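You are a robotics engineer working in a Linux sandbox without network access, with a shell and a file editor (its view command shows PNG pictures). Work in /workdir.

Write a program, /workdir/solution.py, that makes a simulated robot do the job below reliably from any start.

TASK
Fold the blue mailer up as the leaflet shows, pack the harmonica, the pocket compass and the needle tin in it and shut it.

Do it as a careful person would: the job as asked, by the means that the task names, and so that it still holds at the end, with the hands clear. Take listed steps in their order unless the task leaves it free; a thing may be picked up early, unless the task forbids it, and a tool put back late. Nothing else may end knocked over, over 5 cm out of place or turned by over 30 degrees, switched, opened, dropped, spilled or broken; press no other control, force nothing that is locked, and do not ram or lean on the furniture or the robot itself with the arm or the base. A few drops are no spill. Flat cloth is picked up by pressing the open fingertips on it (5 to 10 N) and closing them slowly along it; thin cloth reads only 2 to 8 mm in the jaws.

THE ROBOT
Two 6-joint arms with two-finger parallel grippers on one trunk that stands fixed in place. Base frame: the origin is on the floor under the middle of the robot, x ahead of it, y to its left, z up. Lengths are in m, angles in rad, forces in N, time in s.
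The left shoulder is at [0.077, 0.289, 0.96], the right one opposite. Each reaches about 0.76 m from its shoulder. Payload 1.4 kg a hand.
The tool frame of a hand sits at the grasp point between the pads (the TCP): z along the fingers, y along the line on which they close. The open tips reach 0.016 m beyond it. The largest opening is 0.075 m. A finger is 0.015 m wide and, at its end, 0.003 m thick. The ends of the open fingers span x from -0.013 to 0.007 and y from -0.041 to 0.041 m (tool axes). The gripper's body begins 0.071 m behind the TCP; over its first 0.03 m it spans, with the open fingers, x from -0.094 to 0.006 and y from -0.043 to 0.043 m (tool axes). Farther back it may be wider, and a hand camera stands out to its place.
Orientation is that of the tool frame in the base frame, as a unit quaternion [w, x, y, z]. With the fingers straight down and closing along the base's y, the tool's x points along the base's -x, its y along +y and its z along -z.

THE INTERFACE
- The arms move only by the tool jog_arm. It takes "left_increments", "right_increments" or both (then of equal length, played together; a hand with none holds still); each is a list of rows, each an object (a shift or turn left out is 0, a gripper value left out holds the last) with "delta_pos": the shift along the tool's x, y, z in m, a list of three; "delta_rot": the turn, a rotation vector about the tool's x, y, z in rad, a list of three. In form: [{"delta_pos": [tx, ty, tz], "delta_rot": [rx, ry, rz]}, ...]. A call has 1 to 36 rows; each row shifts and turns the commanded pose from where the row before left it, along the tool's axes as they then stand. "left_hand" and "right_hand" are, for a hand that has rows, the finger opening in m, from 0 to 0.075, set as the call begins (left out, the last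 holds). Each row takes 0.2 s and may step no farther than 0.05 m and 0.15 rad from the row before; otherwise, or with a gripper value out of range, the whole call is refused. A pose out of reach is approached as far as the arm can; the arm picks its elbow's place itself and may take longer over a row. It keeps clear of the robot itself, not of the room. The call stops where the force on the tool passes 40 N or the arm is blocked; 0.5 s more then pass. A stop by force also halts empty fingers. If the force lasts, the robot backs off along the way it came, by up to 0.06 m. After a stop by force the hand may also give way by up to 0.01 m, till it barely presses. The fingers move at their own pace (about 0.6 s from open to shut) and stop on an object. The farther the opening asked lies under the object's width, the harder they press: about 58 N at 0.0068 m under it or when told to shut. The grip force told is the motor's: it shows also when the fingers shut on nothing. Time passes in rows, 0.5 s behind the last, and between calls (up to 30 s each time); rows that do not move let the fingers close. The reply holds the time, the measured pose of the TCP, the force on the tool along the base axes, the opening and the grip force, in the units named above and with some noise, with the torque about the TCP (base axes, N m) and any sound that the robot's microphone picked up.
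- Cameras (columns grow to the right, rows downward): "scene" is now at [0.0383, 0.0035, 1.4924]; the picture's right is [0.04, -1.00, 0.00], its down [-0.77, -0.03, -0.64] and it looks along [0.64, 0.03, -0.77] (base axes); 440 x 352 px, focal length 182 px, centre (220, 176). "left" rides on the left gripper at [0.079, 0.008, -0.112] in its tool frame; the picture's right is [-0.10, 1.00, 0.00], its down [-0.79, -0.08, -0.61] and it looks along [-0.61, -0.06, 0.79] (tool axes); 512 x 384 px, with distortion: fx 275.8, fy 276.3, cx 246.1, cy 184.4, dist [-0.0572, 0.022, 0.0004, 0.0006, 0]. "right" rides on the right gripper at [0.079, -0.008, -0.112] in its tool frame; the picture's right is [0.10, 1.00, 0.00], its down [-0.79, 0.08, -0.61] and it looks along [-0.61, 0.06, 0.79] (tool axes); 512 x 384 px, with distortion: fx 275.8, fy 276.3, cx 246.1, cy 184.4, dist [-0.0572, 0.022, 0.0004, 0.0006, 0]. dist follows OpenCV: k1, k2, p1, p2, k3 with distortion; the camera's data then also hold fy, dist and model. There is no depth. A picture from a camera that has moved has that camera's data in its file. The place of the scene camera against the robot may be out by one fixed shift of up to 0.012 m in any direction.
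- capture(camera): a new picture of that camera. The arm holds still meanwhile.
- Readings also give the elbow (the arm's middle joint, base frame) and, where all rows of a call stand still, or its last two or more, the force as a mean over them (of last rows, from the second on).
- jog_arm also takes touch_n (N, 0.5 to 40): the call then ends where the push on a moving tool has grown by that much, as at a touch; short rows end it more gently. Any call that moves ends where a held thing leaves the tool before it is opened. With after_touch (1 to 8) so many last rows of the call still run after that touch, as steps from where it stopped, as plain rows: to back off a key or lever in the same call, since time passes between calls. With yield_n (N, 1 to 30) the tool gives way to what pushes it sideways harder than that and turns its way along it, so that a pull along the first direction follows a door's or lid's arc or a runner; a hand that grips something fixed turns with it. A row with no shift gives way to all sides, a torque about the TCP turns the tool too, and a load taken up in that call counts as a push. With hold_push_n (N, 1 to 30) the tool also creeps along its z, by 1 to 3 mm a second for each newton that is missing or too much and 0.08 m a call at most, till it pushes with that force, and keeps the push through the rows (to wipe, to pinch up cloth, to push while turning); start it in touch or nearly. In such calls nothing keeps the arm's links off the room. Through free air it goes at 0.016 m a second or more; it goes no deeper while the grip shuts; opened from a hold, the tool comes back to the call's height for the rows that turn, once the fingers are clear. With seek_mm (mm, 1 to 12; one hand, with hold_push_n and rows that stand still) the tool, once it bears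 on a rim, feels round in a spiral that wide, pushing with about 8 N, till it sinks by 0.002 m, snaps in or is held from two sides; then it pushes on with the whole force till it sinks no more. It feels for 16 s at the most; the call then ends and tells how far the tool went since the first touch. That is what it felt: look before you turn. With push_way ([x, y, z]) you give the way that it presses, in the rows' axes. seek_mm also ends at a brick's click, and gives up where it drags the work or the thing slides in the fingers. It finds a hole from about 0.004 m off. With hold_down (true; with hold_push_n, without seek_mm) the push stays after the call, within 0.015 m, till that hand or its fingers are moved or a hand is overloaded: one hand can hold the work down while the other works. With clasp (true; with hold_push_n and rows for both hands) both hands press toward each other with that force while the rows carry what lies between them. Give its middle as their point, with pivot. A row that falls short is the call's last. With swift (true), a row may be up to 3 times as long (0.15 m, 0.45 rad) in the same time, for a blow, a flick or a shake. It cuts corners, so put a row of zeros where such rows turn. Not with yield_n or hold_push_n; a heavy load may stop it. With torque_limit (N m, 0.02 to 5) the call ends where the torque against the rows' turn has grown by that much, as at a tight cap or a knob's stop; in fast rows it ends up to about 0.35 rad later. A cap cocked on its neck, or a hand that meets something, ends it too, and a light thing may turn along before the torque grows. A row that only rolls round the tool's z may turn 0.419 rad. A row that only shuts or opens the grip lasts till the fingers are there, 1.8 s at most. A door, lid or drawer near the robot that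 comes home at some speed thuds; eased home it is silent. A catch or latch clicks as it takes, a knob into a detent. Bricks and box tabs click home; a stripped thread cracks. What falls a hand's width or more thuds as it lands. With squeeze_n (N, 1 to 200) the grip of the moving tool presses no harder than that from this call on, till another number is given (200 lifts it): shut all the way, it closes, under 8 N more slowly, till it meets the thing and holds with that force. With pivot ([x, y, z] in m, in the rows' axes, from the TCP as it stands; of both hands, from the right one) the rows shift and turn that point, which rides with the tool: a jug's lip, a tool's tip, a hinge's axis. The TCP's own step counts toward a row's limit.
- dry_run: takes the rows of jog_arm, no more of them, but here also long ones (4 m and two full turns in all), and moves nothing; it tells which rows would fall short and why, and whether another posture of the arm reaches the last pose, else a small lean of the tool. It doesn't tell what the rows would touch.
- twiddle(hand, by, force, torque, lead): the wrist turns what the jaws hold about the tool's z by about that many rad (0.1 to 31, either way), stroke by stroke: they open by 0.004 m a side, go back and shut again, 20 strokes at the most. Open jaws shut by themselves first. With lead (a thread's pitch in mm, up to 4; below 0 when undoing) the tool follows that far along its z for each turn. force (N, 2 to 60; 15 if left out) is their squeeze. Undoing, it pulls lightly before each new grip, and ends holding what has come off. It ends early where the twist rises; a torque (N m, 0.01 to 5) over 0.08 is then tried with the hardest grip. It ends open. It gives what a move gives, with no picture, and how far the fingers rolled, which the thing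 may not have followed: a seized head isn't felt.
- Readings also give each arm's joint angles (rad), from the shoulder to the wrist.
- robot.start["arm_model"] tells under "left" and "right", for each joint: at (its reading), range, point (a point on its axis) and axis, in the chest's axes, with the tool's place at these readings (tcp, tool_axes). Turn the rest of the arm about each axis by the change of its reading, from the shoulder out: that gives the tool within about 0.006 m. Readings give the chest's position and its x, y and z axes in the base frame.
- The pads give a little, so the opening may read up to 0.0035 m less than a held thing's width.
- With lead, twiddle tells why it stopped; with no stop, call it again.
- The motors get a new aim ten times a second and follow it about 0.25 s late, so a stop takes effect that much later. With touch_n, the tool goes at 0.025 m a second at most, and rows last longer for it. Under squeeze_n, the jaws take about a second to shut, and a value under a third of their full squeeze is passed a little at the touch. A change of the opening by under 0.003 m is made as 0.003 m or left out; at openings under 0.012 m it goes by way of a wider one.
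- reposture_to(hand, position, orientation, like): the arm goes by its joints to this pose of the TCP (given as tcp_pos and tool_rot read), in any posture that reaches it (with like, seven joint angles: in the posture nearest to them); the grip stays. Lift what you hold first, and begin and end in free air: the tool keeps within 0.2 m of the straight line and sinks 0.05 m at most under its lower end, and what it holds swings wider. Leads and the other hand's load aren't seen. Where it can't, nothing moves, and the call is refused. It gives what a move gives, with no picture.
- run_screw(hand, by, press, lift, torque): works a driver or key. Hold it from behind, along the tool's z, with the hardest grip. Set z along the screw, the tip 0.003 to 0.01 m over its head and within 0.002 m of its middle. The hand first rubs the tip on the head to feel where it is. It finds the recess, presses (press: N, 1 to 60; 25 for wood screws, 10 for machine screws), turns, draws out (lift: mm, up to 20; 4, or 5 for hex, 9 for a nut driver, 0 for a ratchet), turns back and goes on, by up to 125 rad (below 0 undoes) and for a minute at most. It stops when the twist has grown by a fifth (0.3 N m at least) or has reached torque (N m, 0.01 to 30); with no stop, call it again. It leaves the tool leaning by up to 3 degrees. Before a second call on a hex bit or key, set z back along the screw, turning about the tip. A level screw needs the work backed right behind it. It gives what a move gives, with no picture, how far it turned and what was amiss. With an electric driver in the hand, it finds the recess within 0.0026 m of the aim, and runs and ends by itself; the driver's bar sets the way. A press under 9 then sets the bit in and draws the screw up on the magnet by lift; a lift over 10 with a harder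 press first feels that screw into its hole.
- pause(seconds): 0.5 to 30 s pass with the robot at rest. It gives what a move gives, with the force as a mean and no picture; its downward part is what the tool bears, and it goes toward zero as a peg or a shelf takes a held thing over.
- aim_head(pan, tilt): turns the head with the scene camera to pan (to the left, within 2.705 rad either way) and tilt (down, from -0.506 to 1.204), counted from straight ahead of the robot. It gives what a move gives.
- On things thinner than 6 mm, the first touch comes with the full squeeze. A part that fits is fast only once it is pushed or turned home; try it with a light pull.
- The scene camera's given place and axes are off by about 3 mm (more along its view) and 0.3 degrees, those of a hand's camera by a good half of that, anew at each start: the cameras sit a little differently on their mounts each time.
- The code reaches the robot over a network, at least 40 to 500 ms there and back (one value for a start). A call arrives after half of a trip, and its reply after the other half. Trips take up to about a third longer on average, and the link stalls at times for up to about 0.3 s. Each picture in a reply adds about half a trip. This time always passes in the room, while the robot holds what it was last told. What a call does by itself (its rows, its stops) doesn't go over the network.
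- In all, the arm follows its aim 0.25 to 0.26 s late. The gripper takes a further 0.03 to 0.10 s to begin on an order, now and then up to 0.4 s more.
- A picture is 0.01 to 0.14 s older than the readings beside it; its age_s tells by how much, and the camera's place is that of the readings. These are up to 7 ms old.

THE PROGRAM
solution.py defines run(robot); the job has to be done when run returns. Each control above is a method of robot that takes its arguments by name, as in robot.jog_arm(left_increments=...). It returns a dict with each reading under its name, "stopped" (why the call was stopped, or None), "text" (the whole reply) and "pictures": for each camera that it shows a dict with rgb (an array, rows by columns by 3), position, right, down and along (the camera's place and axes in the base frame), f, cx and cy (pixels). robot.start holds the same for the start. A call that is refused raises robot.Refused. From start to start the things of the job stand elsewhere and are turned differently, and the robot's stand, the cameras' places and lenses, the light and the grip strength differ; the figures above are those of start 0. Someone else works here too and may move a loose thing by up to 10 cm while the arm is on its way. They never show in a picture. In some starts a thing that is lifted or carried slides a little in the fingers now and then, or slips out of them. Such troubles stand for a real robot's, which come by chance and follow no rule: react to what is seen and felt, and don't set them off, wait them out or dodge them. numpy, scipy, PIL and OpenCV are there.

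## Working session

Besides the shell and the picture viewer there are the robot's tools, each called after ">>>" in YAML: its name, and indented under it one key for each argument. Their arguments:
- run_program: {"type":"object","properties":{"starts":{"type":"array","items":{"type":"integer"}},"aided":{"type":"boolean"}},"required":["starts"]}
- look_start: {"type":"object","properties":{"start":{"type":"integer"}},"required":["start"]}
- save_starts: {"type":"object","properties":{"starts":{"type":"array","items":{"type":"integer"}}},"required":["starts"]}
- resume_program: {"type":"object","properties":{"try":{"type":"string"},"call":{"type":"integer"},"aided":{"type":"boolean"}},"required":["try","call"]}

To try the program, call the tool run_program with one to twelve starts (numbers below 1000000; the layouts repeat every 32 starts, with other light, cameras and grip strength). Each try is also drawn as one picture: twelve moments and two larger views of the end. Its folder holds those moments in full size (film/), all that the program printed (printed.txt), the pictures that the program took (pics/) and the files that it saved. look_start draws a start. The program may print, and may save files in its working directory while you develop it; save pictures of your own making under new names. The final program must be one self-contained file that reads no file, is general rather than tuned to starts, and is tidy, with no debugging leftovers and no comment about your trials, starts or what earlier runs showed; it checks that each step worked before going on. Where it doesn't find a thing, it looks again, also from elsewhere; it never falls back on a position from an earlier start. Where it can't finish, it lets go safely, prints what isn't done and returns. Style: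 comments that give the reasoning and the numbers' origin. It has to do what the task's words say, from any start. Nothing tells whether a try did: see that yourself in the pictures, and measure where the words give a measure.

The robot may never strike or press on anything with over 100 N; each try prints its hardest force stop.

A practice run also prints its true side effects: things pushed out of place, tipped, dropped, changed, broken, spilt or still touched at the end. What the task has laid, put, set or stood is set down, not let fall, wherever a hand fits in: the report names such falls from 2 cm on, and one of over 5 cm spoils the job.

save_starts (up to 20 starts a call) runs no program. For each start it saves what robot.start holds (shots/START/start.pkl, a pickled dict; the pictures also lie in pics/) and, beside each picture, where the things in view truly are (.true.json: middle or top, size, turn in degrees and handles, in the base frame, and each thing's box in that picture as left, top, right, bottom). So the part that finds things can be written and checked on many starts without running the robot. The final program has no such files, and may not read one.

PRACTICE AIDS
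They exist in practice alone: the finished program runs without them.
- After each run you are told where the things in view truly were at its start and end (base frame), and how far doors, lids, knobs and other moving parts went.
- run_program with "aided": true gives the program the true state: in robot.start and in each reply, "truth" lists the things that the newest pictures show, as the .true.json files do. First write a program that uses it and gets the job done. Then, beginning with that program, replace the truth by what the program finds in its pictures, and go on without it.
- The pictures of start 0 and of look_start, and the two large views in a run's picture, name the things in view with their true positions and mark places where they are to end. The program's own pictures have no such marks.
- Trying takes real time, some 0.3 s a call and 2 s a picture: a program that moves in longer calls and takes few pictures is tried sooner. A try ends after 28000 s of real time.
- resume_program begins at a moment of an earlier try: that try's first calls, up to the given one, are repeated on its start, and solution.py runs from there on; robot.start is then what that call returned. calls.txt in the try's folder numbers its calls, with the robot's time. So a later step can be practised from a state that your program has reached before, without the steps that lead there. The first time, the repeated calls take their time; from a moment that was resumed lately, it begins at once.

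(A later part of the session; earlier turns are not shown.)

```bash
cd /workdir && cat dev/c_box.py dev/d_see.py
```

```text
CARD = 3.0   # mm; the creases lie in the middle of this thickness


class Panel:
    """A piece of the blank as it lies flat (mm): its crease, the way from there outward, and its outline.

    The outline starts and ends on the crease. u runs from the front wall to the lid, v to the left, w up."""

    def __init__(self, name, parent, outward, outline):
        self.name, self.parent = name, parent
        self.outline = np.c_[np.array(outline, float), np.zeros(len(outline))]
        self.outward = np.array([*outward, 0.0])
        self.axis = cross(self.outward, UP)
        self.hinge = (self.outline[0] + self.outline[-1]) / 2 + UP * CARD / 2
        corners = self.outline[:, :2].astype(np.float32)
        grid = np.mgrid[-120:280:6, -222:222:6].reshape(2, -1).T.astype(float)
        grid = grid[((grid > corners.min(0)) & (grid < corners.max(0))).all(1)]
        points = [p for p in grid if cv2.pointPolygonTest(corners, tuple(p), False) > 0]
        for a, b in zip(corners, np.roll(corners, 1, axis=0)):
            points += list(np.linspace(a, b, int(np.linalg.norm(b - a) / 5) + 2))
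        self.cloud = np.c_[points, np.full(len(points), CARD / 2)]
        rim = np.linspace(self.outline, np.roll(self.outline, -1, axis=0), 3, endpoint=False).reshape(-1, 3)
        self.slab = np.vstack([rim, rim + UP * CARD])


def blank_panels():
    def both_halves(half, mirror):
        return half + [(u * mirror[0], v * mirror[1]) for u, v in half[::-1]]

    def across_v(half):
        return both_halves(half, (1, -1))

    def across_u(half, side):
        return both_halves([(u, v * side) for u, v in half], (-1, 1))

    panels = [
        Panel('floor', None, (1, 0), across_v([(-51.5, 88.3), (51.5, 88.3)])),
        Panel('front wall', 'floor', (-1, 0), across_v([(-51.5, 85), (-114.3, 85), (-114.3, 11), (-105, 5)])),
        Panel('back wall', 'floor', (1, 0), across_v([(51.5, 85), (114.4, 85)])),
        Panel('lid', 'back wall', (1, 0), across_v([(114.4, 77), (214.1, 77)])),
        Panel('tuck flap', 'lid', (1, 0),
              across_v([(214.1, 72.4), (250.9, 72.4), (259.8, 69.9), (266.8, 63.9), (271.2, 54.5)]))]
    ear = [(54.5, 85), (54.5, 129), (57.5, 132.4), (96.7, 132.5), (111, 107.7), (112.5, 85)]
    wing = [(116.5, 77), (117, 85), (124.7, 98.6), (135.3, 111.5), (148.6, 123.2), (160.7, 131.3), (189, 130.8), (207.9, 77)]
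    for hand, side in (('left', 1), ('right', -1)):
        out = (0, side)
        panels += [
            Panel(hand + ' front ear', 'front wall', out, [(-u, v * side) for u, v in ear]),
            Panel(hand + ' back ear', 'back wall', out, [(u, v * side) for u, v in ear]),
            Panel(hand + ' outer wall', 'floor', out, across_u([(52.7, 88.3), (52.7, 151.3)], side)),
            Panel(hand + ' wall top', hand + ' outer wall', out, across_u([(48.8, 151.3), (48.8, 158.1)], side)),
            Panel(hand + ' inner wall', hand + ' wall top', out, across_u([(48.8, 158.1), (45.7, 219.6)], side)),
            Panel(hand + ' lid wing', 'lid', out, [(u, v * side) for u, v in wing])]
    return {panel.name: panel for panel in panels}


PANELS = blank_panels()
CREASES = list(PANELS)[1:]


def carries(crease, name):
    """Whether a panel moves when this crease folds."""
    return name is not None and (name == crease or carries(crease, PANELS[name].parent))


class Mailer:
    """Where the mailer's floor lies (m, degrees) and how far each crease is folded (degrees)."""

    def __init__(self, x, y, yaw, folds=None):
        self.x, self.y, self.yaw = x, y, yaw
        self.folds = {**dict.fromkeys(CREASES, 0.0), **(folds or {})}
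        self.frames = {'floor': (rot_z(yaw), np.array([x, y, TABLE]))}

    @classmethod
    def of(cls, state):
        return cls(*state[:3], dict(zip(CREASES, state[3:])))

    def state(self):
        return np.array([self.x, self.y, self.yaw, *self.folds.values()])

    def folded(self, folds):
        return Mailer(self.x, self.y, self.yaw, {**self.folds, **folds})

    def moved(self, x, y, yaw):
        return Mailer(x, y, yaw, self.folds)

    def sweep(self, creases, *keys, step):
        """The mailer as these creases go from each set of angles to the next, at most a step apart."""
        keys = np.array(keys, float)
        angles = [np.linspace(a, b, int(np.ceil(np.abs(b - a).max() / step)) + 1)[1:] for a, b in zip(keys, keys[1:])]
        return [self.folded(dict(zip(creases, row))) for row in np.vstack(angles)]

    def frame(self, name='floor'):
        """Turn and shift that take a panel from the flat drawing (in m) to the base frame."""
        if name not in self.frames:
            panel = PANELS[name]
            rot, shift = self.frame(panel.parent)
            fold = turn(panel.axis, self.folds[name] * DEG)
            self.frames[name] = rot @ fold, shift + rot @ (panel.hinge - fold @ panel.hinge) * MM
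        return self.frames[name]

    def point(self, flat, name='floor'):
        rot, shift = self.frame(name)
        return np.asarray(flat, float) * MM @ rot.T + shift

    def way(self, flat, name='floor'):
        return np.asarray(flat, float) @ self.frame(name)[0].T

    def local(self, point, name='floor'):
        rot, shift = self.frame(name)
        return (point - shift) @ rot / MM

    def cloud(self):
        return np.vstack([self.point(panel.cloud, name) for name, panel in PANELS.items()])


class Camera:
    """A camera, and by what shift and turn (its own axes) it sits otherwise than it is told to."""

    def __init__(self, start, name, arm=None):
        self.name, self.arm = name, arm
        self.error = np.zeros(6)
        self.doubt = np.array([1.5 * MM] * 3 + [0.2 * DEG] * 3 if arm else [8 * MM] * 3 + [0.4 * DEG] * 3)
        if arm:
            pos, rot = View.told_pose(start['pictures'][name])
            self.mount = arm.read_rot.T @ (pos - arm.read_pos), arm.read_rot.T @ rot


def blueness_of(rgb):
    """About +0.3 on the card, -0.3 on the wood and 0 on what is grey, in light or shade."""
    red, _, blue = np.moveaxis(rgb.astype(np.float32), 2, 0)
    return (blue - red) / (blue + red + 20)


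def hand_hulls(opening):
    """The hand as its own camera sees it: the corners (m, tool axes) of each finger and of the body."""
    finger = np.array([(8, -1, 17), (8, 4, 17), (-6, -1, 17), (-6, 4, 17), (7, 18, -36), (6, 29, -54), (6, 29, -70),
                       (8, -1, -70), (-94, -1, -52), (-94, 27, -52), (-50, 12, -24)]) + (0, opening / MM / 2, 0)
    body = np.array([(x, y, z) for x in (4, -50) for y in (-48, 48) for z in (-66, -130)])
    return finger * MM, finger * (MM, -MM, MM), body * MM


class View:
    """A picture with its camera's pose, and the pixels that the robot itself covers in it."""

    def __init__(self, camera, picture, arms):
        self.camera = camera
        self.rgb = np.asarray(picture['rgb'])
        self.size = np.array(self.rgb.shape[1::-1])
        self.focal = np.array([picture['f'], picture.get('fy', picture['f'])])
        self.centre = np.array([picture['cx'], picture['cy']])
        self.dist = picture.get('dist', np.zeros(5))
        self.told = self.told_pose(picture)
        if camera.arm:
            rot = self.told[1] @ camera.mount[1].T
            self.q = camera.arm.angles(self.told[0] - rot @ camera.mount[0], rot, camera.arm.q)
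        self.slack = np.zeros(6)   # play in the joints, different in each picture
        self.marks = None
        self.place()
        self.hidden = np.zeros(self.size[::-1], np.uint8)
        for arm in arms:
            pos, rot = arm.pose()
            for hull in hand_hulls(arm.gap):
                if arm is camera.arm or ((hull @ rot.T + pos - self.pos) @ self.rot[:, 2]).min() > 0.02:
                    self.paint(self.hidden, self.project(hull @ rot.T + pos))
            for *centre, radius in [] if arm is camera.arm else arm.balls(arm.q):
                depth = (centre - self.pos) @ self.rot[:, 2]
                if depth > radius + 0.01:
                    pixel = np.clip(self.project(np.array(centre)), -3e3, 3e3).astype(int).tolist()
                    cv2.circle(self.hidden, pixel, int(self.focal[0] * (radius + 0.004) / depth), 1, -1)

    def blueness(self):
        return blueness_of(self.rgb) * (1 - self.hidden)

    def cardness(self):
        return np.clip((self.blueness - 0.03) / 0.1, -1, 1) * (1 - self.hidden)

    @staticmethod
    def told_pose(picture):
        axes = np.array([picture['right'], picture['down'], picture['along']]).T
        return np.array(picture['position']), Rotation.from_matrix(axes).as_matrix()

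    def place(self):
        pos, rot = self.told
        if self.camera.arm:
            pos, rot = self.camera.arm.pose(self.q, self.camera.mount[0])
            rot = rot @ self.camera.mount[1]
        error = self.camera.error + self.slack
        self.pos, self.rot = pos + rot @ error[:3], rot @ rot_of(error[3:])

    def project(self, points):
        """Pixels of points in the base frame; those behind the lens or far outside land far outside."""
        local = (points - self.pos) @ self.rot
        depth = np.maximum(local[..., 2], 0.005)
        x, y = local[..., 0] / depth, local[..., 1] / depth
        k1, k2, p1, p2, _ = self.dist
        r2 = np.minimum(x * x + y * y, 2.0)
        gain = 1 + k1 * r2 + k2 * r2 * r2
        xy = np.clip(x * y, -1, 1)
        bent = np.stack([x * gain + 2 * p1 * xy + p2 * (r2 + 2 * np.minimum(x * x, 2)),
                         y * gain + 2 * p2 * xy + p1 * (r2 + 2 * np.minimum(y * y, 2))], -1)
        return bent * self.focal + self.centre

    def from_above(self, image, middle, half, step, height, outside=0, steep=False):
        """The image laid onto a level plane: rows run along x and columns along y, around a middle."""
        spans = (at + np.arange(-round(h / step), round(h / step) + 1) * step for at, h in zip(middle, np.broadcast_to(half, 2)))
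        x, y = np.meshgrid(*spans, indexing='ij')
        pixels = self.project(np.stack([x, y, np.full_like(x, height)], -1)).astype(np.float32)
        if steep:   # seen flatter than 26 degrees, things are drawn out to twice their height and more
            pixels[np.hypot(x - self.pos[0], y - self.pos[1]) > 2 * (self.pos[2] - height)] = -9
        return cv2.remap(image, pixels[..., 0], pixels[..., 1], cv2.INTER_LINEAR, borderValue=outside)

    @staticmethod
    def paint(mask, pixels):
        cv2.fillConvexPoly(mask, cv2.convexHull(np.round(np.clip(pixels, -3e3, 3e3) * 8).astype(np.int32)), 1, shift=3)

    def shadow(self, mailer):
        """The pixels that the mailer would cover."""
        mask = np.zeros(self.size[::-1], np.uint8)
        slabs = [mailer.point(panel.slab, name) for name, panel in PANELS.items()]
        for pixels in np.split(self.project(np.vstack(slabs)), np.cumsum([len(slab) for slab in slabs[:-1]])):
            self.paint(mask, pixels)
        return mask

    def misfit(self, mailer):
        """Of the pixels that the mailer would cover, how many show wood, and how many there are."""
        covered = (self.shadow(mailer) > 0) & (self.hidden == 0)
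        return np.array([(self.blueness[covered] < -0.1).sum(), covered.sum()])


def rim_points():
    """Points every 4 mm along the edges of all panels: panel, place, way along the edge, way outward."""
    rows = []
    for index, panel in enumerate(PANELS.values()):
        for a, b in zip(panel.outline, np.roll(panel.outline, -1, axis=0)):
            length, along = np.linalg.norm(b - a), unit(b - a)
            outward = cross(along, UP)
            outward *= np.sign(outward @ (a - panel.outline.mean(0)))
            if length > 9:
                rows += [np.r_[index, a + s * along, along, outward] for s in np.linspace(3, length - 3, int(length / 4))]
    rows = np.array(rows)
    return rows[:, 0].astype(int), rows[:, 1:4], rows[:, 4:7], rows[:, 7:]


RIM_PANEL, RIM_PLACE, RIM_ALONG, RIM_OUTWARD = rim_points()
RIM_MOVED = np.array([[carries(crease, name) for crease in CREASES] for name in PANELS])[RIM_PANEL]


def rim_frames(mailer):
    rots, shifts = (np.array(part)[RIM_PANEL] for part in zip(*(mailer.frame(name) for name in PANELS)))
    return rots, shifts


def mark_edges(view, mailer, reach):
    """Find, within reach (px) of where the model puts it, each bit of the outline that stands out against wood."""
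    rots, shifts = rim_frames(mailer)
    place, along, outward = (np.einsum('nij,nj->ni', rots, part) for part in (RIM_PLACE * MM, RIM_ALONG, RIM_OUTWARD))
    sight, face = view.pos - place - shifts, rots[:, :, 2]
    # Of the card's two faces, the outline belongs to the far one where the cut edge is seen, else to the near one.
    upper = ((sight * face).sum(1) > 0) != ((sight * outward).sum(1) > 0)
    flat = RIM_PLACE + UP * np.where(upper, CARD - 0.2, 0.2)[:, None]
    points = np.einsum('nij,nj->ni', rots, flat * MM) + shifts
    pixels = view.project(points)
    normals = unit(view.project(points + along * MM) - pixels + 1e-9)[:, ::-1] * [1, -1]
    beyond = view.project(points + (outward + face * np.where(upper, 1, -1)[:, None]) * MM) - pixels
    normals *= np.sign((normals * beyond).sum(1))[:, None]

    def sample(image, offsets, order):
        at = pixels[:, None] + offsets[None, :, None] * normals[:, None]
        return map_coordinates(image, [at[..., 1], at[..., 0]], order=order, cval=0)

    free = (sample(view.shadow(mailer), np.array([2.0, 4.5]), 0) == 0).all(1) & ((points - view.pos) @ view.rot[:, 2] > 0.03)
    free &= (np.abs(pixels - view.size / 2) < view.size / 2 - 4).all(1)
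    offsets = np.arange(-reach - 3, reach + 3.1, 0.5)
    blue = sample(view.blueness, offsets, 1)
    drop = np.where((blue[:, :-12] > 0.1) & (blue[:, 12:] < -0.08), blue[:, 4:-8] - blue[:, 8:-4], 0)
    best = (drop * np.exp(-0.5 * (offsets[6:-6] / reach) ** 2)).argmax(1)
    weight = np.where(np.abs(np.arange(drop.shape[1]) - best[:, None]) <= 3, np.maximum(drop, 0), 0)
    found = pixels + normals * ((weight @ offsets[6:-6]) / (weight.sum(1) + 1e-9))[:, None]
    seen = np.nonzero(free & (drop.max(1) > 0.12))[0]
    view.marks = seen, flat[seen], found[seen], normals[seen]


def fit(mailer, views, doubts, prior, spread, slack=1.0, calibrate=False, rounds=3):
    """The mailer, moved and folded until its outline lies on the views' marks (robust Gauss-Newton).

    doubts: how far x, y, yaw and each crease may be from the prior. spread: the miss (px) at which a mark counts half.
    slack: a factor on the play allowed to each picture's pose. With calibrate, the joints' zeros and the cameras'
    mounts are fitted too."""
    cameras = list(dict.fromkeys(view.camera for view in views)) if calibrate else []
    for _ in range(rounds):
        away, sigma = [mailer.state() - prior.state()], [doubts]
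        for camera in cameras:
            away += [camera.error, camera.arm.error if camera.arm else np.zeros(12)]
            sigma += [camera.doubt, np.r_[[2 * DEG] * 6, 8 * MM, 8 * MM, 4 * MM, [0.6 * DEG] * 3]]
        away += [view.slack for view in views]
        sigma += [np.array([0.6 * MM] * 3 + [0.15 * DEG] * 3) * slack] * len(views)
        away, sigma = np.concatenate(away), np.concatenate(sigma) + 1e-9
        normal, pull = np.eye(len(away)), -away / sigma
        rots, shifts = rim_frames(mailer)
        axes = np.array([UP] + [mailer.way(PANELS[name].axis, name) for name in CREASES])
        pivots = np.array([mailer.point((0, 0, 0))] + [mailer.point(PANELS[name].hinge, name) for name in CREASES])
        for index, view in enumerate(views):
            seen, flat, found, normals = view.marks
            points = np.einsum('nij,nj->ni', rots[seen], flat * MM) + shifts[seen]
            pixels = view.project(points)
            miss = ((found - pixels) * normals).sum(1)
            slope = np.stack([((view.project(points + 1e-5 * e) - pixels) * normals).sum(1) / 1e-5 for e in np.eye(3)], 1)

            def turning(axes, pivots):
                return cross(points, slope) @ axes.T - slope @ cross(axes, pivots).T

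            jac = np.zeros((len(seen), len(away)))
            jac[:, :2] = slope[:, :2]
            jac[:, 2:len(doubts)] = turning(axes, pivots) * DEG
            jac[:, 3:len(doubts)] *= RIM_MOVED[seen]
            by_camera = -np.c_[slope @ view.rot, turning(view.rot.T, np.tile(view.pos, (3, 1)))]
            first = len(doubts) + 18 * len(cameras) + 6 * index
            jac[:, first:first + 6] = by_camera
            if calibrate:
                first, arm = len(doubts) + 18 * cameras.index(view.camera), view.camera.arm
                jac[:, first:first + 6] = by_camera
                if arm:
                    _, _, joints, joint_axes = arm.chain.links(view.q)
                    jac[:, first + 6:first + 18] = -np.c_[turning(joint_axes, joints), slope, turning(np.eye(3), joints[[0] * 3])]
            # Neighbouring marks share their errors, so each counts as if it were good to 1 px only.
            weight = 1 / (1 + (miss / spread) ** 2)
            jac *= sigma
            normal += jac.T @ (jac * weight[:, None])
            pull += jac.T @ (weight * miss)
            view.miss = miss
        step = np.linalg.solve(normal, pull) * sigma
        mailer = Mailer.of(mailer.state() + step[:len(doubts)])
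        rest = iter(step[len(doubts):].reshape(-1, 6))
        for camera in cameras:
            camera.error, error = camera.error + next(rest), np.r_[next(rest), next(rest)]
            if camera.arm:
                camera.arm.correct(camera.arm.error + error)
        for view in views:
            view.slack = view.slack + next(rest)
            view.place()
    return mailer


def scan(prior, views, doubts):
    """The rough match that fit needs to start from: try each doubtful number in turn, in ever finer steps, for the
    mailer that covers the most card and the least wood. A shift by one doubt has to gain 150 px."""
    def score(state):
        mailer = Mailer.of(state)
        gain = sum(cv2.sumElems(view.cardness * view.shadow(mailer))[0] * (1 if view.camera.arm else 4) for view in views)
        return gain - 150 * (((state - prior.state()) / doubts) ** 2).sum()

    state = prior.state()
    widths = doubts / np.r_[3 * MM, 3 * MM, 1.2, [3.0] * len(CREASES)]
    best = score(state)
    for step, count in ((0.5, 4), (0.33, 2), (0.17, 2), (0.08, 2)):
        for index in np.argsort(-widths):
            if widths[index] * step < 0.3:
                break
            around = state
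            for k in (*range(-count, 0), *range(1, count + 1)):
                trial = around + k * step * doubts * (np.arange(len(doubts)) == index)
                gain = score(trial)
                if gain > best:
                    best, state = gain, trial
    return Mailer.of(state)


def refine(mailer, views, doubts, prior, reaches=(8, 5, 3), slack=1.0):
    for reach in reaches:
        for view in views:
            mark_edges(view, mailer, reach if view.camera.arm else max(2, reach // 2))
        mailer = fit(mailer, views, doubts, prior, reach / 4, slack)
    return mailer


def doubts_of(shift=0.0, yaw=0.0, creases=None):
    return np.array([shift, shift, yaw] + [(creases or {}).get(name, 0.0) for name in CREASES]) + 1e-9


def search_flat(view, middle, half, yaws):
    """The flat blank's best match in a view laid onto the table, and the share of it that is seen blue there."""
    step, size = 5 * MM, 56
    blue = view.from_above(np.clip(view.blueness / 0.2, -1, 1), middle, half + size * step, step, TABLE + 2 * MM)
    best = None
    for yaw in yaws:
        shape = np.zeros((2 * size + 1,) * 2, np.uint8)
        for panel in PANELS.values():
            corners = (panel.outline * MM @ rot_z(yaw).T)[:, 1::-1] / step + size
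            cv2.fillPoly(shape, [np.round(corners * 8).astype(np.int32)], 1, shift=3)
        pattern = 2 * shape.astype(np.float32) - cv2.dilate(shape, np.ones((7, 7), np.uint8))
        _, score, _, (column, row) = cv2.minMaxLoc(cv2.matchTemplate(blue, pattern, cv2.TM_CCORR))
        if best is None or score > best[0]:
            share = (blue[row:row + len(shape), column:column + len(shape)][shape > 0] > 0.5).mean()
            centre = np.array(middle) + (np.array([row, column]) - (len(blue) - len(shape)) / 2) * step
            best = score, Mailer(*centre, yaw), share
    return best[1:]


def align(view, mailer):
    """Mark the flat blank's outline in a view whose camera may be centimetres and degrees from where it is read."""
    seen, _ = search_flat(view, (mailer.x, mailer.y), 0.08, mailer.yaw + np.arange(-12, 13, 2))
    spin = rot_z(mailer.yaw - seen.yaw)
    pos = mailer.point((0, 0, 0)) + spin @ (view.pos - seen.point((0, 0, 0)))
    view.slack = np.r_[view.rot.T @ (pos - view.pos), vec_of(view.rot.T @ spin @ view.rot)]
    view.place()
    refine(mailer, [view], doubts_of(), mailer, (14, 9, 5, 3), slack=30)
    view.slack = np.zeros(6)
    view.place()


def calibrate(prior, views):
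    mailer = prior
    for spread in (30, 8, 2):
        mailer = fit(mailer, views, doubts_of(0.02, 3), prior, spread, calibrate=True, rounds=2)
    for view in views:
        mark_edges(view, mailer, 3)
    return fit(mailer, views, doubts_of(0.02, 3), prior, 0.6, calibrate=True)


def tie_fingertips(views):
    """Shift the arm's tool to where its own camera sees the two open fingertips.

    The fingers are the only thing that is grey in all the views, so the views' median shows them alone."""
    view, camera, arm = views[0], views[0].camera, views[0].camera.arm
    grey = cv2.resize(np.median([np.abs(blueness_of(v.rgb)) for v in views], axis=0), None, fx=4, fy=4, interpolation=cv2.INTER_CUBIC)
    view.slack = np.zeros(6)
    view.place()
    pos, rot = arm.pose(view.q)
    corners = pos + np.array([(6, -39, 14), (6, 39, 14)]) * MM @ rot.T
    found = []
    for column, row in np.round(4 * view.project(corners)).astype(int):
        patch = grey[row - 48:row + 64, column - 48:column + 48]
        _, parts = cv2.connectedComponents((patch < np.percentile(patch, (3, 70)).mean()).astype(np.uint8))
        rows, columns = np.nonzero(parts == np.bincount(parts[-1], parts[-1] > 0).argmax())
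        apex = np.array([columns[rows < rows.min() + 8].mean() + column - 48, rows.min() + row - 48])
        found.append((apex - 1.5) / 4)
    slope = np.stack([(view.project(corners + MM * way) - view.project(corners)).ravel() for way in rot.T], 1)
    shift = np.linalg.lstsq(slope, (np.array(found) - view.project(corners)).ravel(), rcond=None)[0]
    if np.linalg.norm(shift) < 8:
        arm.chain.tcp = arm.chain.tcp + arm.chain.rot @ shift * MM
        camera.error[:3] -= camera.mount[1].T @ shift * MM
```

```bash
cd /workdir && cat dev/f_room.py dev/m_work.py
```

```text
def tints_of(view, mailer):
    """Log ratios red/green and green/blue, less the wood's, and log brightness; NaN on the robot and the mailer."""
    red, green, blue = np.moveaxis(np.log(cv2.GaussianBlur(view.rgb.astype(np.float32), (0, 0), 0.7) + 8), 2, 0)
    tints = np.dstack([red - green, green - blue, green])
    tints[cv2.dilate(view.hidden | view.shadow(mailer), np.ones((5, 5), np.uint8)) > 0] = np.nan
    wood = tints[tints[..., 0] + tints[..., 1] > 0.3]
    return tints - (np.median(wood, 0) if len(wood) else np.zeros(3, np.float32))


def mosaic(views, layers, middle, half, step, height):
    """One layer for each view, laid onto a level plane; their median drops what only one of them shows."""
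    tops = np.sort([view.from_above(layer, middle, half, step, height, np.nan, steep=True) for view, layer in zip(views, layers)], 0)
    count = np.isfinite(tops).sum(0)[None]
    return (np.take_along_axis(tops, np.maximum(count - 1, 0) // 2, 0) + np.take_along_axis(tops, count // 2 % len(tops), 0))[0] / 2


def disc(radius):
    return cv2.getStructuringElement(cv2.MORPH_ELLIPSE, (2 * radius + 1,) * 2)


class Thing:
    """One of the things to pack (mm). It is known by a patch of colour: the harmonica's steel lid, the compass's dial,
    the whole red tin. tint mixes the two log ratios to about 1 on that patch and 0 on wood; patch is its length,
    width, corner radius and depth, and level the height of its middle."""

    def __init__(self, name, length, width, tint, patch, level):
        self.name, self.length, self.width = name, length * MM, width * MM
        self.tint, self.patch, self.level = np.float32([*tint, 0]), patch, level * MM
        self.round = length == width
        self.pos, self.yaw = None, 0.0   # on the table; of a round thing, yaw is where its loop points

    def search(self, views, tints, middle, half, step, yaws, allowed=None, floor=TABLE):
        """Score, place and turn of the best match: each sixth of the patch has the tint, and none of the rim around."""
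        size = int((self.patch[0] / 2 + 16) * MM / step) + 1
        half = np.round(np.array(half) / step) * step
        top = mosaic(views, [t @ self.tint for t in tints], middle, half + size * step, step, floor + self.level)
        top = np.clip(np.nan_to_num(top), -0.3, 1.5).astype(np.float32)
        grid = np.moveaxis(np.mgrid[-size:size + 1, -size:size + 1], 0, 2) * step / MM
        # One slanting view draws the patch out by its depth.
        slant = (middle - views[0].pos[:2]) / (views[0].pos[2] - floor) * (len(views) == 1) * self.patch[3] / 2
        corner, radius, best = np.array(self.patch[:2]) / 2, self.patch[2], (-np.inf,)
        for yaw in [self.yaw] if self.round else yaws:
            local = np.array([grid + s * slant for s in (0, -1, -0.5, 0.5, 1)]) @ rot_z(yaw)[:2, :2]
            beyond = np.abs(local) - corner + radius
            outside = (np.linalg.norm(np.maximum(beyond, 0), axis=3) + np.minimum(beyond.max(3), 0)).min(0) - radius
            within = np.clip(0.5 - outside * MM / step, 0, 1)
            sixth = np.round(np.arctan2(local[0, ..., 1] / corner[1], local[0, ..., 0] / corner[0]) / (60 * DEG)) % 6
            face, rim = ([cv2.filter2D(top, -1, part / part.sum())[size:-size, size:-size]
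                          for part in (area * (sixth == k) for k in range(6))] for area in (within, (1 - within) * (outside < 8)))
            score = (np.min(face, 0) - np.max(rim, 0) + np.mean(face, 0) - np.mean(rim, 0)) / 2
            places = middle - half + np.moveaxis(np.indices(score.shape), 0, 2) * step
            if allowed:
                score = score * allowed(places)
            if score.max() > best[0]:
                best = score.max(), places[np.unravel_index(score.argmax(), score.shape)], yaw
        return best

    def cloud(self):
        spots = np.mgrid[-1:1:9j, -1:1:5j].reshape(2, -1).T
        spots = spots[np.linalg.norm(spots, axis=1) <= 1.1] if self.round else spots
        return np.c_[self.pos + spots * (self.length / 2, self.width / 2) @ rot_z(self.yaw)[:2, :2].T, np.full(len(spots), TABLE + 0.014)]

    def find_loop(self, view, tints):
        """The brass loop is the yellowest spot just outside the case; it sits half way up."""
        turns = np.arange(-180, 180, 5)
        ring = np.array([[(*self.pos, TABLE + 0.009) + rot_z(a) @ (r * MM, 0, 0) for r in (26, 27.5, 29)] for a in turns])
        pixels = view.project(ring)
        yellow = map_coordinates(np.nan_to_num(tints[..., 1] - tints[..., 0]), [pixels[..., 1], pixels[..., 0]], order=1).mean(1)
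        self.yaw = turns[(yellow - np.minimum(np.roll(yellow, 4), np.roll(yellow, -4)).clip(0) * 2).argmax()]

    def balls(self, pos=None, yaw=None):
        """Its footprint as a row of discs (x, y, radius)."""
        pos, yaw = (self.pos, self.yaw) if pos is None else (pos, yaw)
        reach = (self.length - self.width) / 2
        spine = np.linspace(-reach, reach, 5)[:, None] * rot_z(yaw)[:2, 0]
        return np.c_[pos + spine, np.full(5, self.width / 2 + 0.005)]


def things_to_pack():
    return [Thing('harmonica', 100, 27, (-5, 0), (88, 25, 2, 0), 17), Thing('pocket compass', 48, 48, (-5, 0), (42, 42, 21, 0), 15),
            Thing('needle tin', 48, 36, (3, -3), (48, 36, 3, 16), 8)]


class Table:
    """The bare wood around the mailer, as a grid of cells."""
    MIDDLE, HALF, CELL = np.array([0.5, 0.0]), np.array([0.39, 0.75]), 0.005

    def __init__(self, views, tints, mailer):
        # Whatever stands on the table has sharp edges in colour or brightness; the grain and the glare have none.
        layers = [np.where(cv2.dilate(np.isnan(t[..., 0]).astype(np.uint8), disc(2)), np.float32('nan'),
                           cv2.morphologyEx(np.nan_to_num(t), cv2.MORPH_GRADIENT, disc(2)) @ np.float32([2, 0, 1])) for t in tints]
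        sharp = mosaic(views, layers, self.MIDDLE, self.HALF, self.CELL, TABLE)
        self.places = self.MIDDLE - self.HALF + np.moveaxis(np.indices(sharp.shape), 0, 2) * self.CELL
        self.plain, self.seed = sharp < 0.4, self.cell(mailer.point((20, 0, 0)))
        # The front edge is the first row, from the mailer toward the robot, that is mostly twice as sharp as the grain.
        rows = np.ma.median(np.ma.masked_invalid(sharp[:, 50:250]), 1).filled(1)
        row = np.nonzero(rows[:self.seed[0]] > 2 * rows[self.seed[0]:self.seed[0] + 20].min())[0].max(initial=0)
        self.edge = self.places[row, 0, 0]
        self.plain |= self.distance(mailer.cloud()) < 0.02
        self.plain[:row + 1] = False
        self.flood(0.02)

    def cell(self, points):
        cells = np.round((np.asarray(points)[..., :2] - self.places[0, 0]) / self.CELL).astype(int)
        return tuple(np.moveaxis(np.clip(cells, 0, np.array(self.places.shape[:2]) - 1), -1, 0))

    def distance(self, points):
        mask = np.ones(self.places.shape[:2], np.uint8)
        mask[self.cell(points)] = 0
        return cv2.distanceTransform(mask, cv2.DIST_L2, 5) * self.CELL

    def flood(self, radius):
        """Bare is what a disc can reach from the mailer, specks aside."""
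        size = round(radius / self.CELL)
        _, parts, stats, _ = cv2.connectedComponentsWithStats((~self.plain).astype(np.uint8))
        plain = (self.plain | (stats[:, cv2.CC_STAT_AREA] < 30)[parts]).astype(np.uint8)
        _, parts = cv2.connectedComponents(cv2.erode(plain, disc(size)))
        self.bare = cv2.dilate((parts == parts[self.seed]).astype(np.uint8), disc(size + size // 4)) & plain > 0
        self.off_bare = self.distance(self.places[self.bare])
        beyond = ~self.bare & (self.places[..., 0] > self.edge + 0.03)
        self.off_clutter = self.distance(self.places[beyond])
        # For the hands: the radio kit on the right is 0.1 m high, the leaflet and the wall are taller.
        foot = self.places[beyond & (self.off_bare < 0.06)][::3]
        self.cloud = np.vstack([np.c_[foot, np.full(len(foot), TABLE + z)][(foot[:, 1] > -0.38) | (z < 0.11)]
                                for z in np.arange(0.01, 0.3, 0.03)])

    def take_out(self, things):
        for thing in things:
            self.plain |= (self.distance(thing.balls()) < thing.width / 2 + 0.03) & (self.places[..., 0] > self.edge)
        self.seed = self.cell((self.edge + 0.15, self.places[self.seed][1]))
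        self.flood(0.06)

    def near_bare(self, points):
        return self.off_bare[self.cell(points)] < 0.045

    def room(self, points):
        """How far points are from the wall, the leaflet and the kit."""
        return self.off_clutter[self.cell(points)]


TIP = (0, 0, 14)   # between the fingers' ends (mm, tool axes)
FLEX = 0.2 * MM    # how far the fingertips give per newton without the joints' readings showing it


class Finger:
    """A point of a hand (mm, tool axes) that pushes card along stations: (point, orientation, push, ways of yielding).
    It keeps the further push that was needed along each of these ways, up to the most given for it."""

    def __init__(self, arm, tip, most):
        self.arm, self.tip, self.most = arm, tip, np.array(most, float)
        self.extra = np.zeros(len(most))

    def way(self, stations=()):
        way = Way(self.arm, self.tip)
        for point, rot, push, ways in stations:
            push = six(push) + self.extra @ [six(w) for w in ways]
            way.to(point + FLEX * push[:3], rot, push=push)
        return way

    def make_up(self, ways):
        self.extra = np.clip(self.extra + 0.8 * self.arm.lacking(*ways), -self.most, self.most)


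class Worker:
    """The robot at the table: what it knows of the scene, how it looks, and how it gets about."""

    def __init__(self, robot):
        self.robot = robot
        self.body = Body(robot)
        self.left, self.right = self.arms = self.body.arms
        self.eyes = {arm: Camera(robot.start, arm.hand, arm) for arm in self.arms}
        self.eyes[None] = Camera(robot.start, 'scene')
        self.box = self.table = None
        self.things = things_to_pack()
        self.fast = set()   # creases that the folded sides hold

    # ---- getting about

    def obstacles(self, but=None, lowest=0.0):
        clouds = [np.zeros((1, 3))] + [thing.cloud() for thing in self.things if thing.pos is not None and thing is not but]
        clouds += [self.table.cloud] if self.table else []
        clouds = np.vstack(clouds + ([self.box.cloud()] if self.box else []))
        return cKDTree(clouds[(clouds[:, 2] > TABLE + lowest) | (clouds[:, 2] == 0)])

    @staticmethod
    def gaps(tree, balls):
        """How far balls are from these obstacles, and from the plate that the arms stand on."""
        plate = np.linalg.norm(np.maximum(balls[..., [0, 2]] - (0.153, 0.93), 0), axis=-1)
        return np.minimum(tree.query(balls[..., :3], distance_upper_bound=0.09)[0], plate) - balls[..., 3]

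    def travel(self, arm, pos, rot, tip=(0, 0, 0), opening=None):
        """Take a hand through free air to a pose. Where the direct way passes close by something, try detours
        that back out from the start and come in to the goal from above, from the side or from the robot."""
        tree, other, way = self.obstacles(), self.body.other(arm).balls(), Way(arm, tip)
        goal = arm.posture(pos, rot, way.tip)
        widest = max(arm.gap, opening or 0)
        ends, random = [(q, *arm.pose(q)) for q in (way.q, goal)], np.random.default_rng(0)

        def judge(shifts):
            postures = [arm.chain.solve(at + shift, axes, q, 0.05, rounds=6)[0] for (q, at, axes), shift in zip(ends, shifts) if shift.any()]
            balls = np.array([arm.balls(q, widest) for q in [way.q] + arm.between([way.q, *postures, goal])])
            gaps = np.minimum(self.gaps(tree, balls), balls[..., 2] - balls[..., 3] - TABLE + 0.008)
            gaps = np.minimum(gaps.min(1), [room_between(b, other) - 0.008 for b in balls])
            # 30 mm are wanted, as the hand trails its aim; near the ends, only as much as can be won there.
            rows = np.arange(len(gaps))
            lack = np.maximum(np.minimum(0.03, np.minimum(gaps[0] + 0.006 * rows, gaps[-1] + 0.006 * rows[::-1])) - gaps, 0)
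            return lack.max() + 0.1 * lack.sum() + 1e-4 * len(gaps), ((gaps > 0.004) | (lack < 0.004)).all(), shifts, postures + [goal]

        def detour(axes, most):
            return unit(random.random(4) ** 3 @ [-axes[:, 2], UP, (0, arm.side, 0), (-1, 0, 0)]) * random.uniform(0.03, most)

        best = judge(np.zeros((2, 3)))
        for attempt in range(300):
            if best[1] and best[0] < 0.007 + 2e-4 * attempt:
                break
            if attempt > 10 and attempt % 2:
                shifts = best[2] + random.normal(0, 0.03, (2, 3))
            else:
                shifts = np.array([detour(axes, min(0.3, 0.13 + 0.003 * attempt)) * (random.random() < 0.8) for _, _, axes in ends])
            best = min(best, judge(shifts), key=lambda judged: (not judged[1], judged[0]))
        else:
            raise Trouble('the %s hand finds no free way' % arm.hand)
        if attempt > 70: print('   travel', arm.hand, attempt, best[:2], caller())
        self.body.follow(way.through(best[3]), openings=None if opening is None else {arm: opening})

    def aside(self, *arms):
        """Out of the head's view of the table's middle, with the hand's camera turned to it."""
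        for arm in arms:
            pos = np.array([0.30, 0.33 * arm.side, 0.97])
            if np.linalg.norm(arm.pose(arm.q_aim)[0] - pos) > 0.005:
                self.travel(arm, pos, rot_z(-20 * arm.side) @ DOWN)

    def steer(self, tracks, chunk=2, astray=np.inf):
        """Take fingers along their stations together, making up for their lag after every few."""
        for first in range(0, len(next(iter(tracks.values()))), chunk):
            self.body.follow(*(finger.way(stations[first:first + chunk]) for finger, stations in tracks.items()))
            WATCH(self, tracks, first)
            for finger, stations in tracks.items():
                if np.linalg.norm(finger.arm.lag()[:3]) > astray:
                    return False
                finger.make_up(stations[first:first + chunk][-1][3])
        return True

    def ease(self, arm):
        """Stop pushing, where the hand now is."""
        self.body.follow(Way(arm, arm.tip / MM).by(-arm.lag()[:3], push=np.zeros(6), rows=2))

    def let_go(self, arm, opening=0.03, back=0.06):
        self.ease(arm)
        self.body.rest(arm, rows=2, opening=opening, squeeze_n=200)
        way = Way(arm)
        self.body.follow(way.by(-back * way.rot[:, 2], speed=0.015))

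    def hand(self, arm, lean=0.0, pitch=0.0):
        """A hand's orientation, square to the mailer: its wrist leans to its own side and pitches toward the robot."""
        return rot_z((self.box.yaw + 45) % 90 - 45) @ rot_x(-lean * arm.side) @ rot_y(-pitch) @ DOWN

    @staticmethod
    def bearing(arm, point):
        """Direction (degrees) and distance of a point from the arm's foot."""
        away = point[:2] - arm.chain.point[0, :2]
        return np.arctan2(away[1], away[0]) / DEG, np.linalg.norm(away)

    def outreach(self, arm, point):
        """Fingers down with the camera toward the arm's foot, pitched as far as the reach needs."""
        yaw, distance = self.bearing(arm, point)
        return rot_z(yaw) @ rot_y(-np.interp(distance, (0.40, 0.63, 0.72), (5, 42, 60))) @ DOWN

    # ---- looking

    def look(self, arm=None):
        camera = self.eyes[arm]
        return View(camera, self.robot.capture(camera=camera.name)['pictures'][camera.name], self.arms)

    def look_from(self, arm, pos, rot):
        self.travel(arm, np.array(pos), rot, opening=0.075)
        self.body.settle(arm, within=3 * MM, rounds=1)
        return self.look(arm)

    def look_over(self, arm):
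        """Three views from high up that together show this hand's half of the table."""
        return [self.look_from(arm, (x, y * arm.side, z), rot_z(yaw * arm.side) @ rot_y(-pitch) @ DOWN)
                for x, y, z, yaw, pitch in ((0.27, 0.30, 1.0, 12, -8), (0.42, 0.22, 1.0, -10, 12), (0.38, 0.32, 0.98, 18, 3))]

    def survey(self):
        """Find the flat blank, and use its known outline to calibrate the arms and the cameras."""
        self.aside(*self.arms)
        self.robot.aim_head(pan=0.0, tilt=1.05)
        views, high = [self.look()], []
        box, share = search_flat(views[0], (0.43, 0.0), 0.3, np.arange(-180, 180, 4))
        if share < 0.6:
            raise Trouble('no flat blue blank in sight')
        self.box = box = refine(box, views, doubts_of(0.02, 5), box, (8, 6, 4), slack=0)
        middle = box.point((45, 0, 0))
        for arm in self.arms:
            for x, y, z, yaw, pitch, lean in [(0.32, 0.14, 0.93, -35, 0, 0), (0.26, 0.05, 0.88, -15, 10, 0), (0.30, 0.0, 0.90, 0, 20, 25),
                                              (0.42, 0.16, 0.90, -80, 10, 0), (0.46, 0.14, 0.90, -100, 0, -15), (0.40, 0.14, 0.84, -90, 45, 0),
                                              (0.36, 0.20, 0.84, -60, 25, 0), (0.36, 0.0, 0.84, 0, 10, 45), (0.30, -0.05, 0.95, 20, 10, 30)]:
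                rot = rot_x(-lean * arm.side) @ rot_z(yaw * arm.side) @ rot_y(-pitch) @ DOWN
                pos = np.array([x + (middle[0] - 0.47) / 2, y * arm.side + middle[1] / 2, z])
                if arm.reaches(pos, rot):
                    views.append(self.look_from(arm, pos, rot))
                    align(views[-1], box)
            high += self.look_over(arm)
            self.aside(arm)
        box = calibrate(box, views)
        for view in high:
            view.place()
            mark_edges(view, box, 6)
        self.box = calibrate(box, views + high)
        misses = np.concatenate([view.miss for view in views[1:]])
        print('   calibration: median miss %.2f px, %d marks' % (np.median(np.abs(misses)), len(misses)))
        if np.median(np.abs(misses)) > 0.8:
            raise Trouble('the pictures of the blank do not agree')
        for arm in self.arms:
            tie_fingertips([view for view in views if view.camera.arm is arm])
        for view in views + high:
            view.place()
        return views[1:] + high

    def measure(self, *arms, loose=(), doubt=24, shift=5 * MM):
        """Fit the mailer anew to pictures by these hands (None: the head). Loose creases may be far from where
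        they are expected; if much wood is seen where the mailer should be, search farther."""
        views, prior = [self.look(arm) for arm in arms], self.box
        flat = {name for name in CREASES if prior.point(PANELS[name].outline, name)[:, 2].max() < TABLE + 0.001}
        creases = {name: doubt if name in loose else 0 if name in self.fast | flat else 6 if prior.folds[name] > 10 else 3 for name in CREASES}
        doubts = doubts_of(shift, shift / (2.5 * MM), creases)
        self.box = refine(scan(prior, views, doubts), views, doubts, prior)
        wood, covered = sum(view.misfit(self.box) for view in views)
        MEASURED(self, views, prior, doubts, wood / max(covered, 1))
        if wood > 0.1 * covered and shift < 0.05:
            self.box = prior
            self.measure(*dict.fromkeys((*arms, None)), loose=loose, doubt=doubt, shift=0.05)
```

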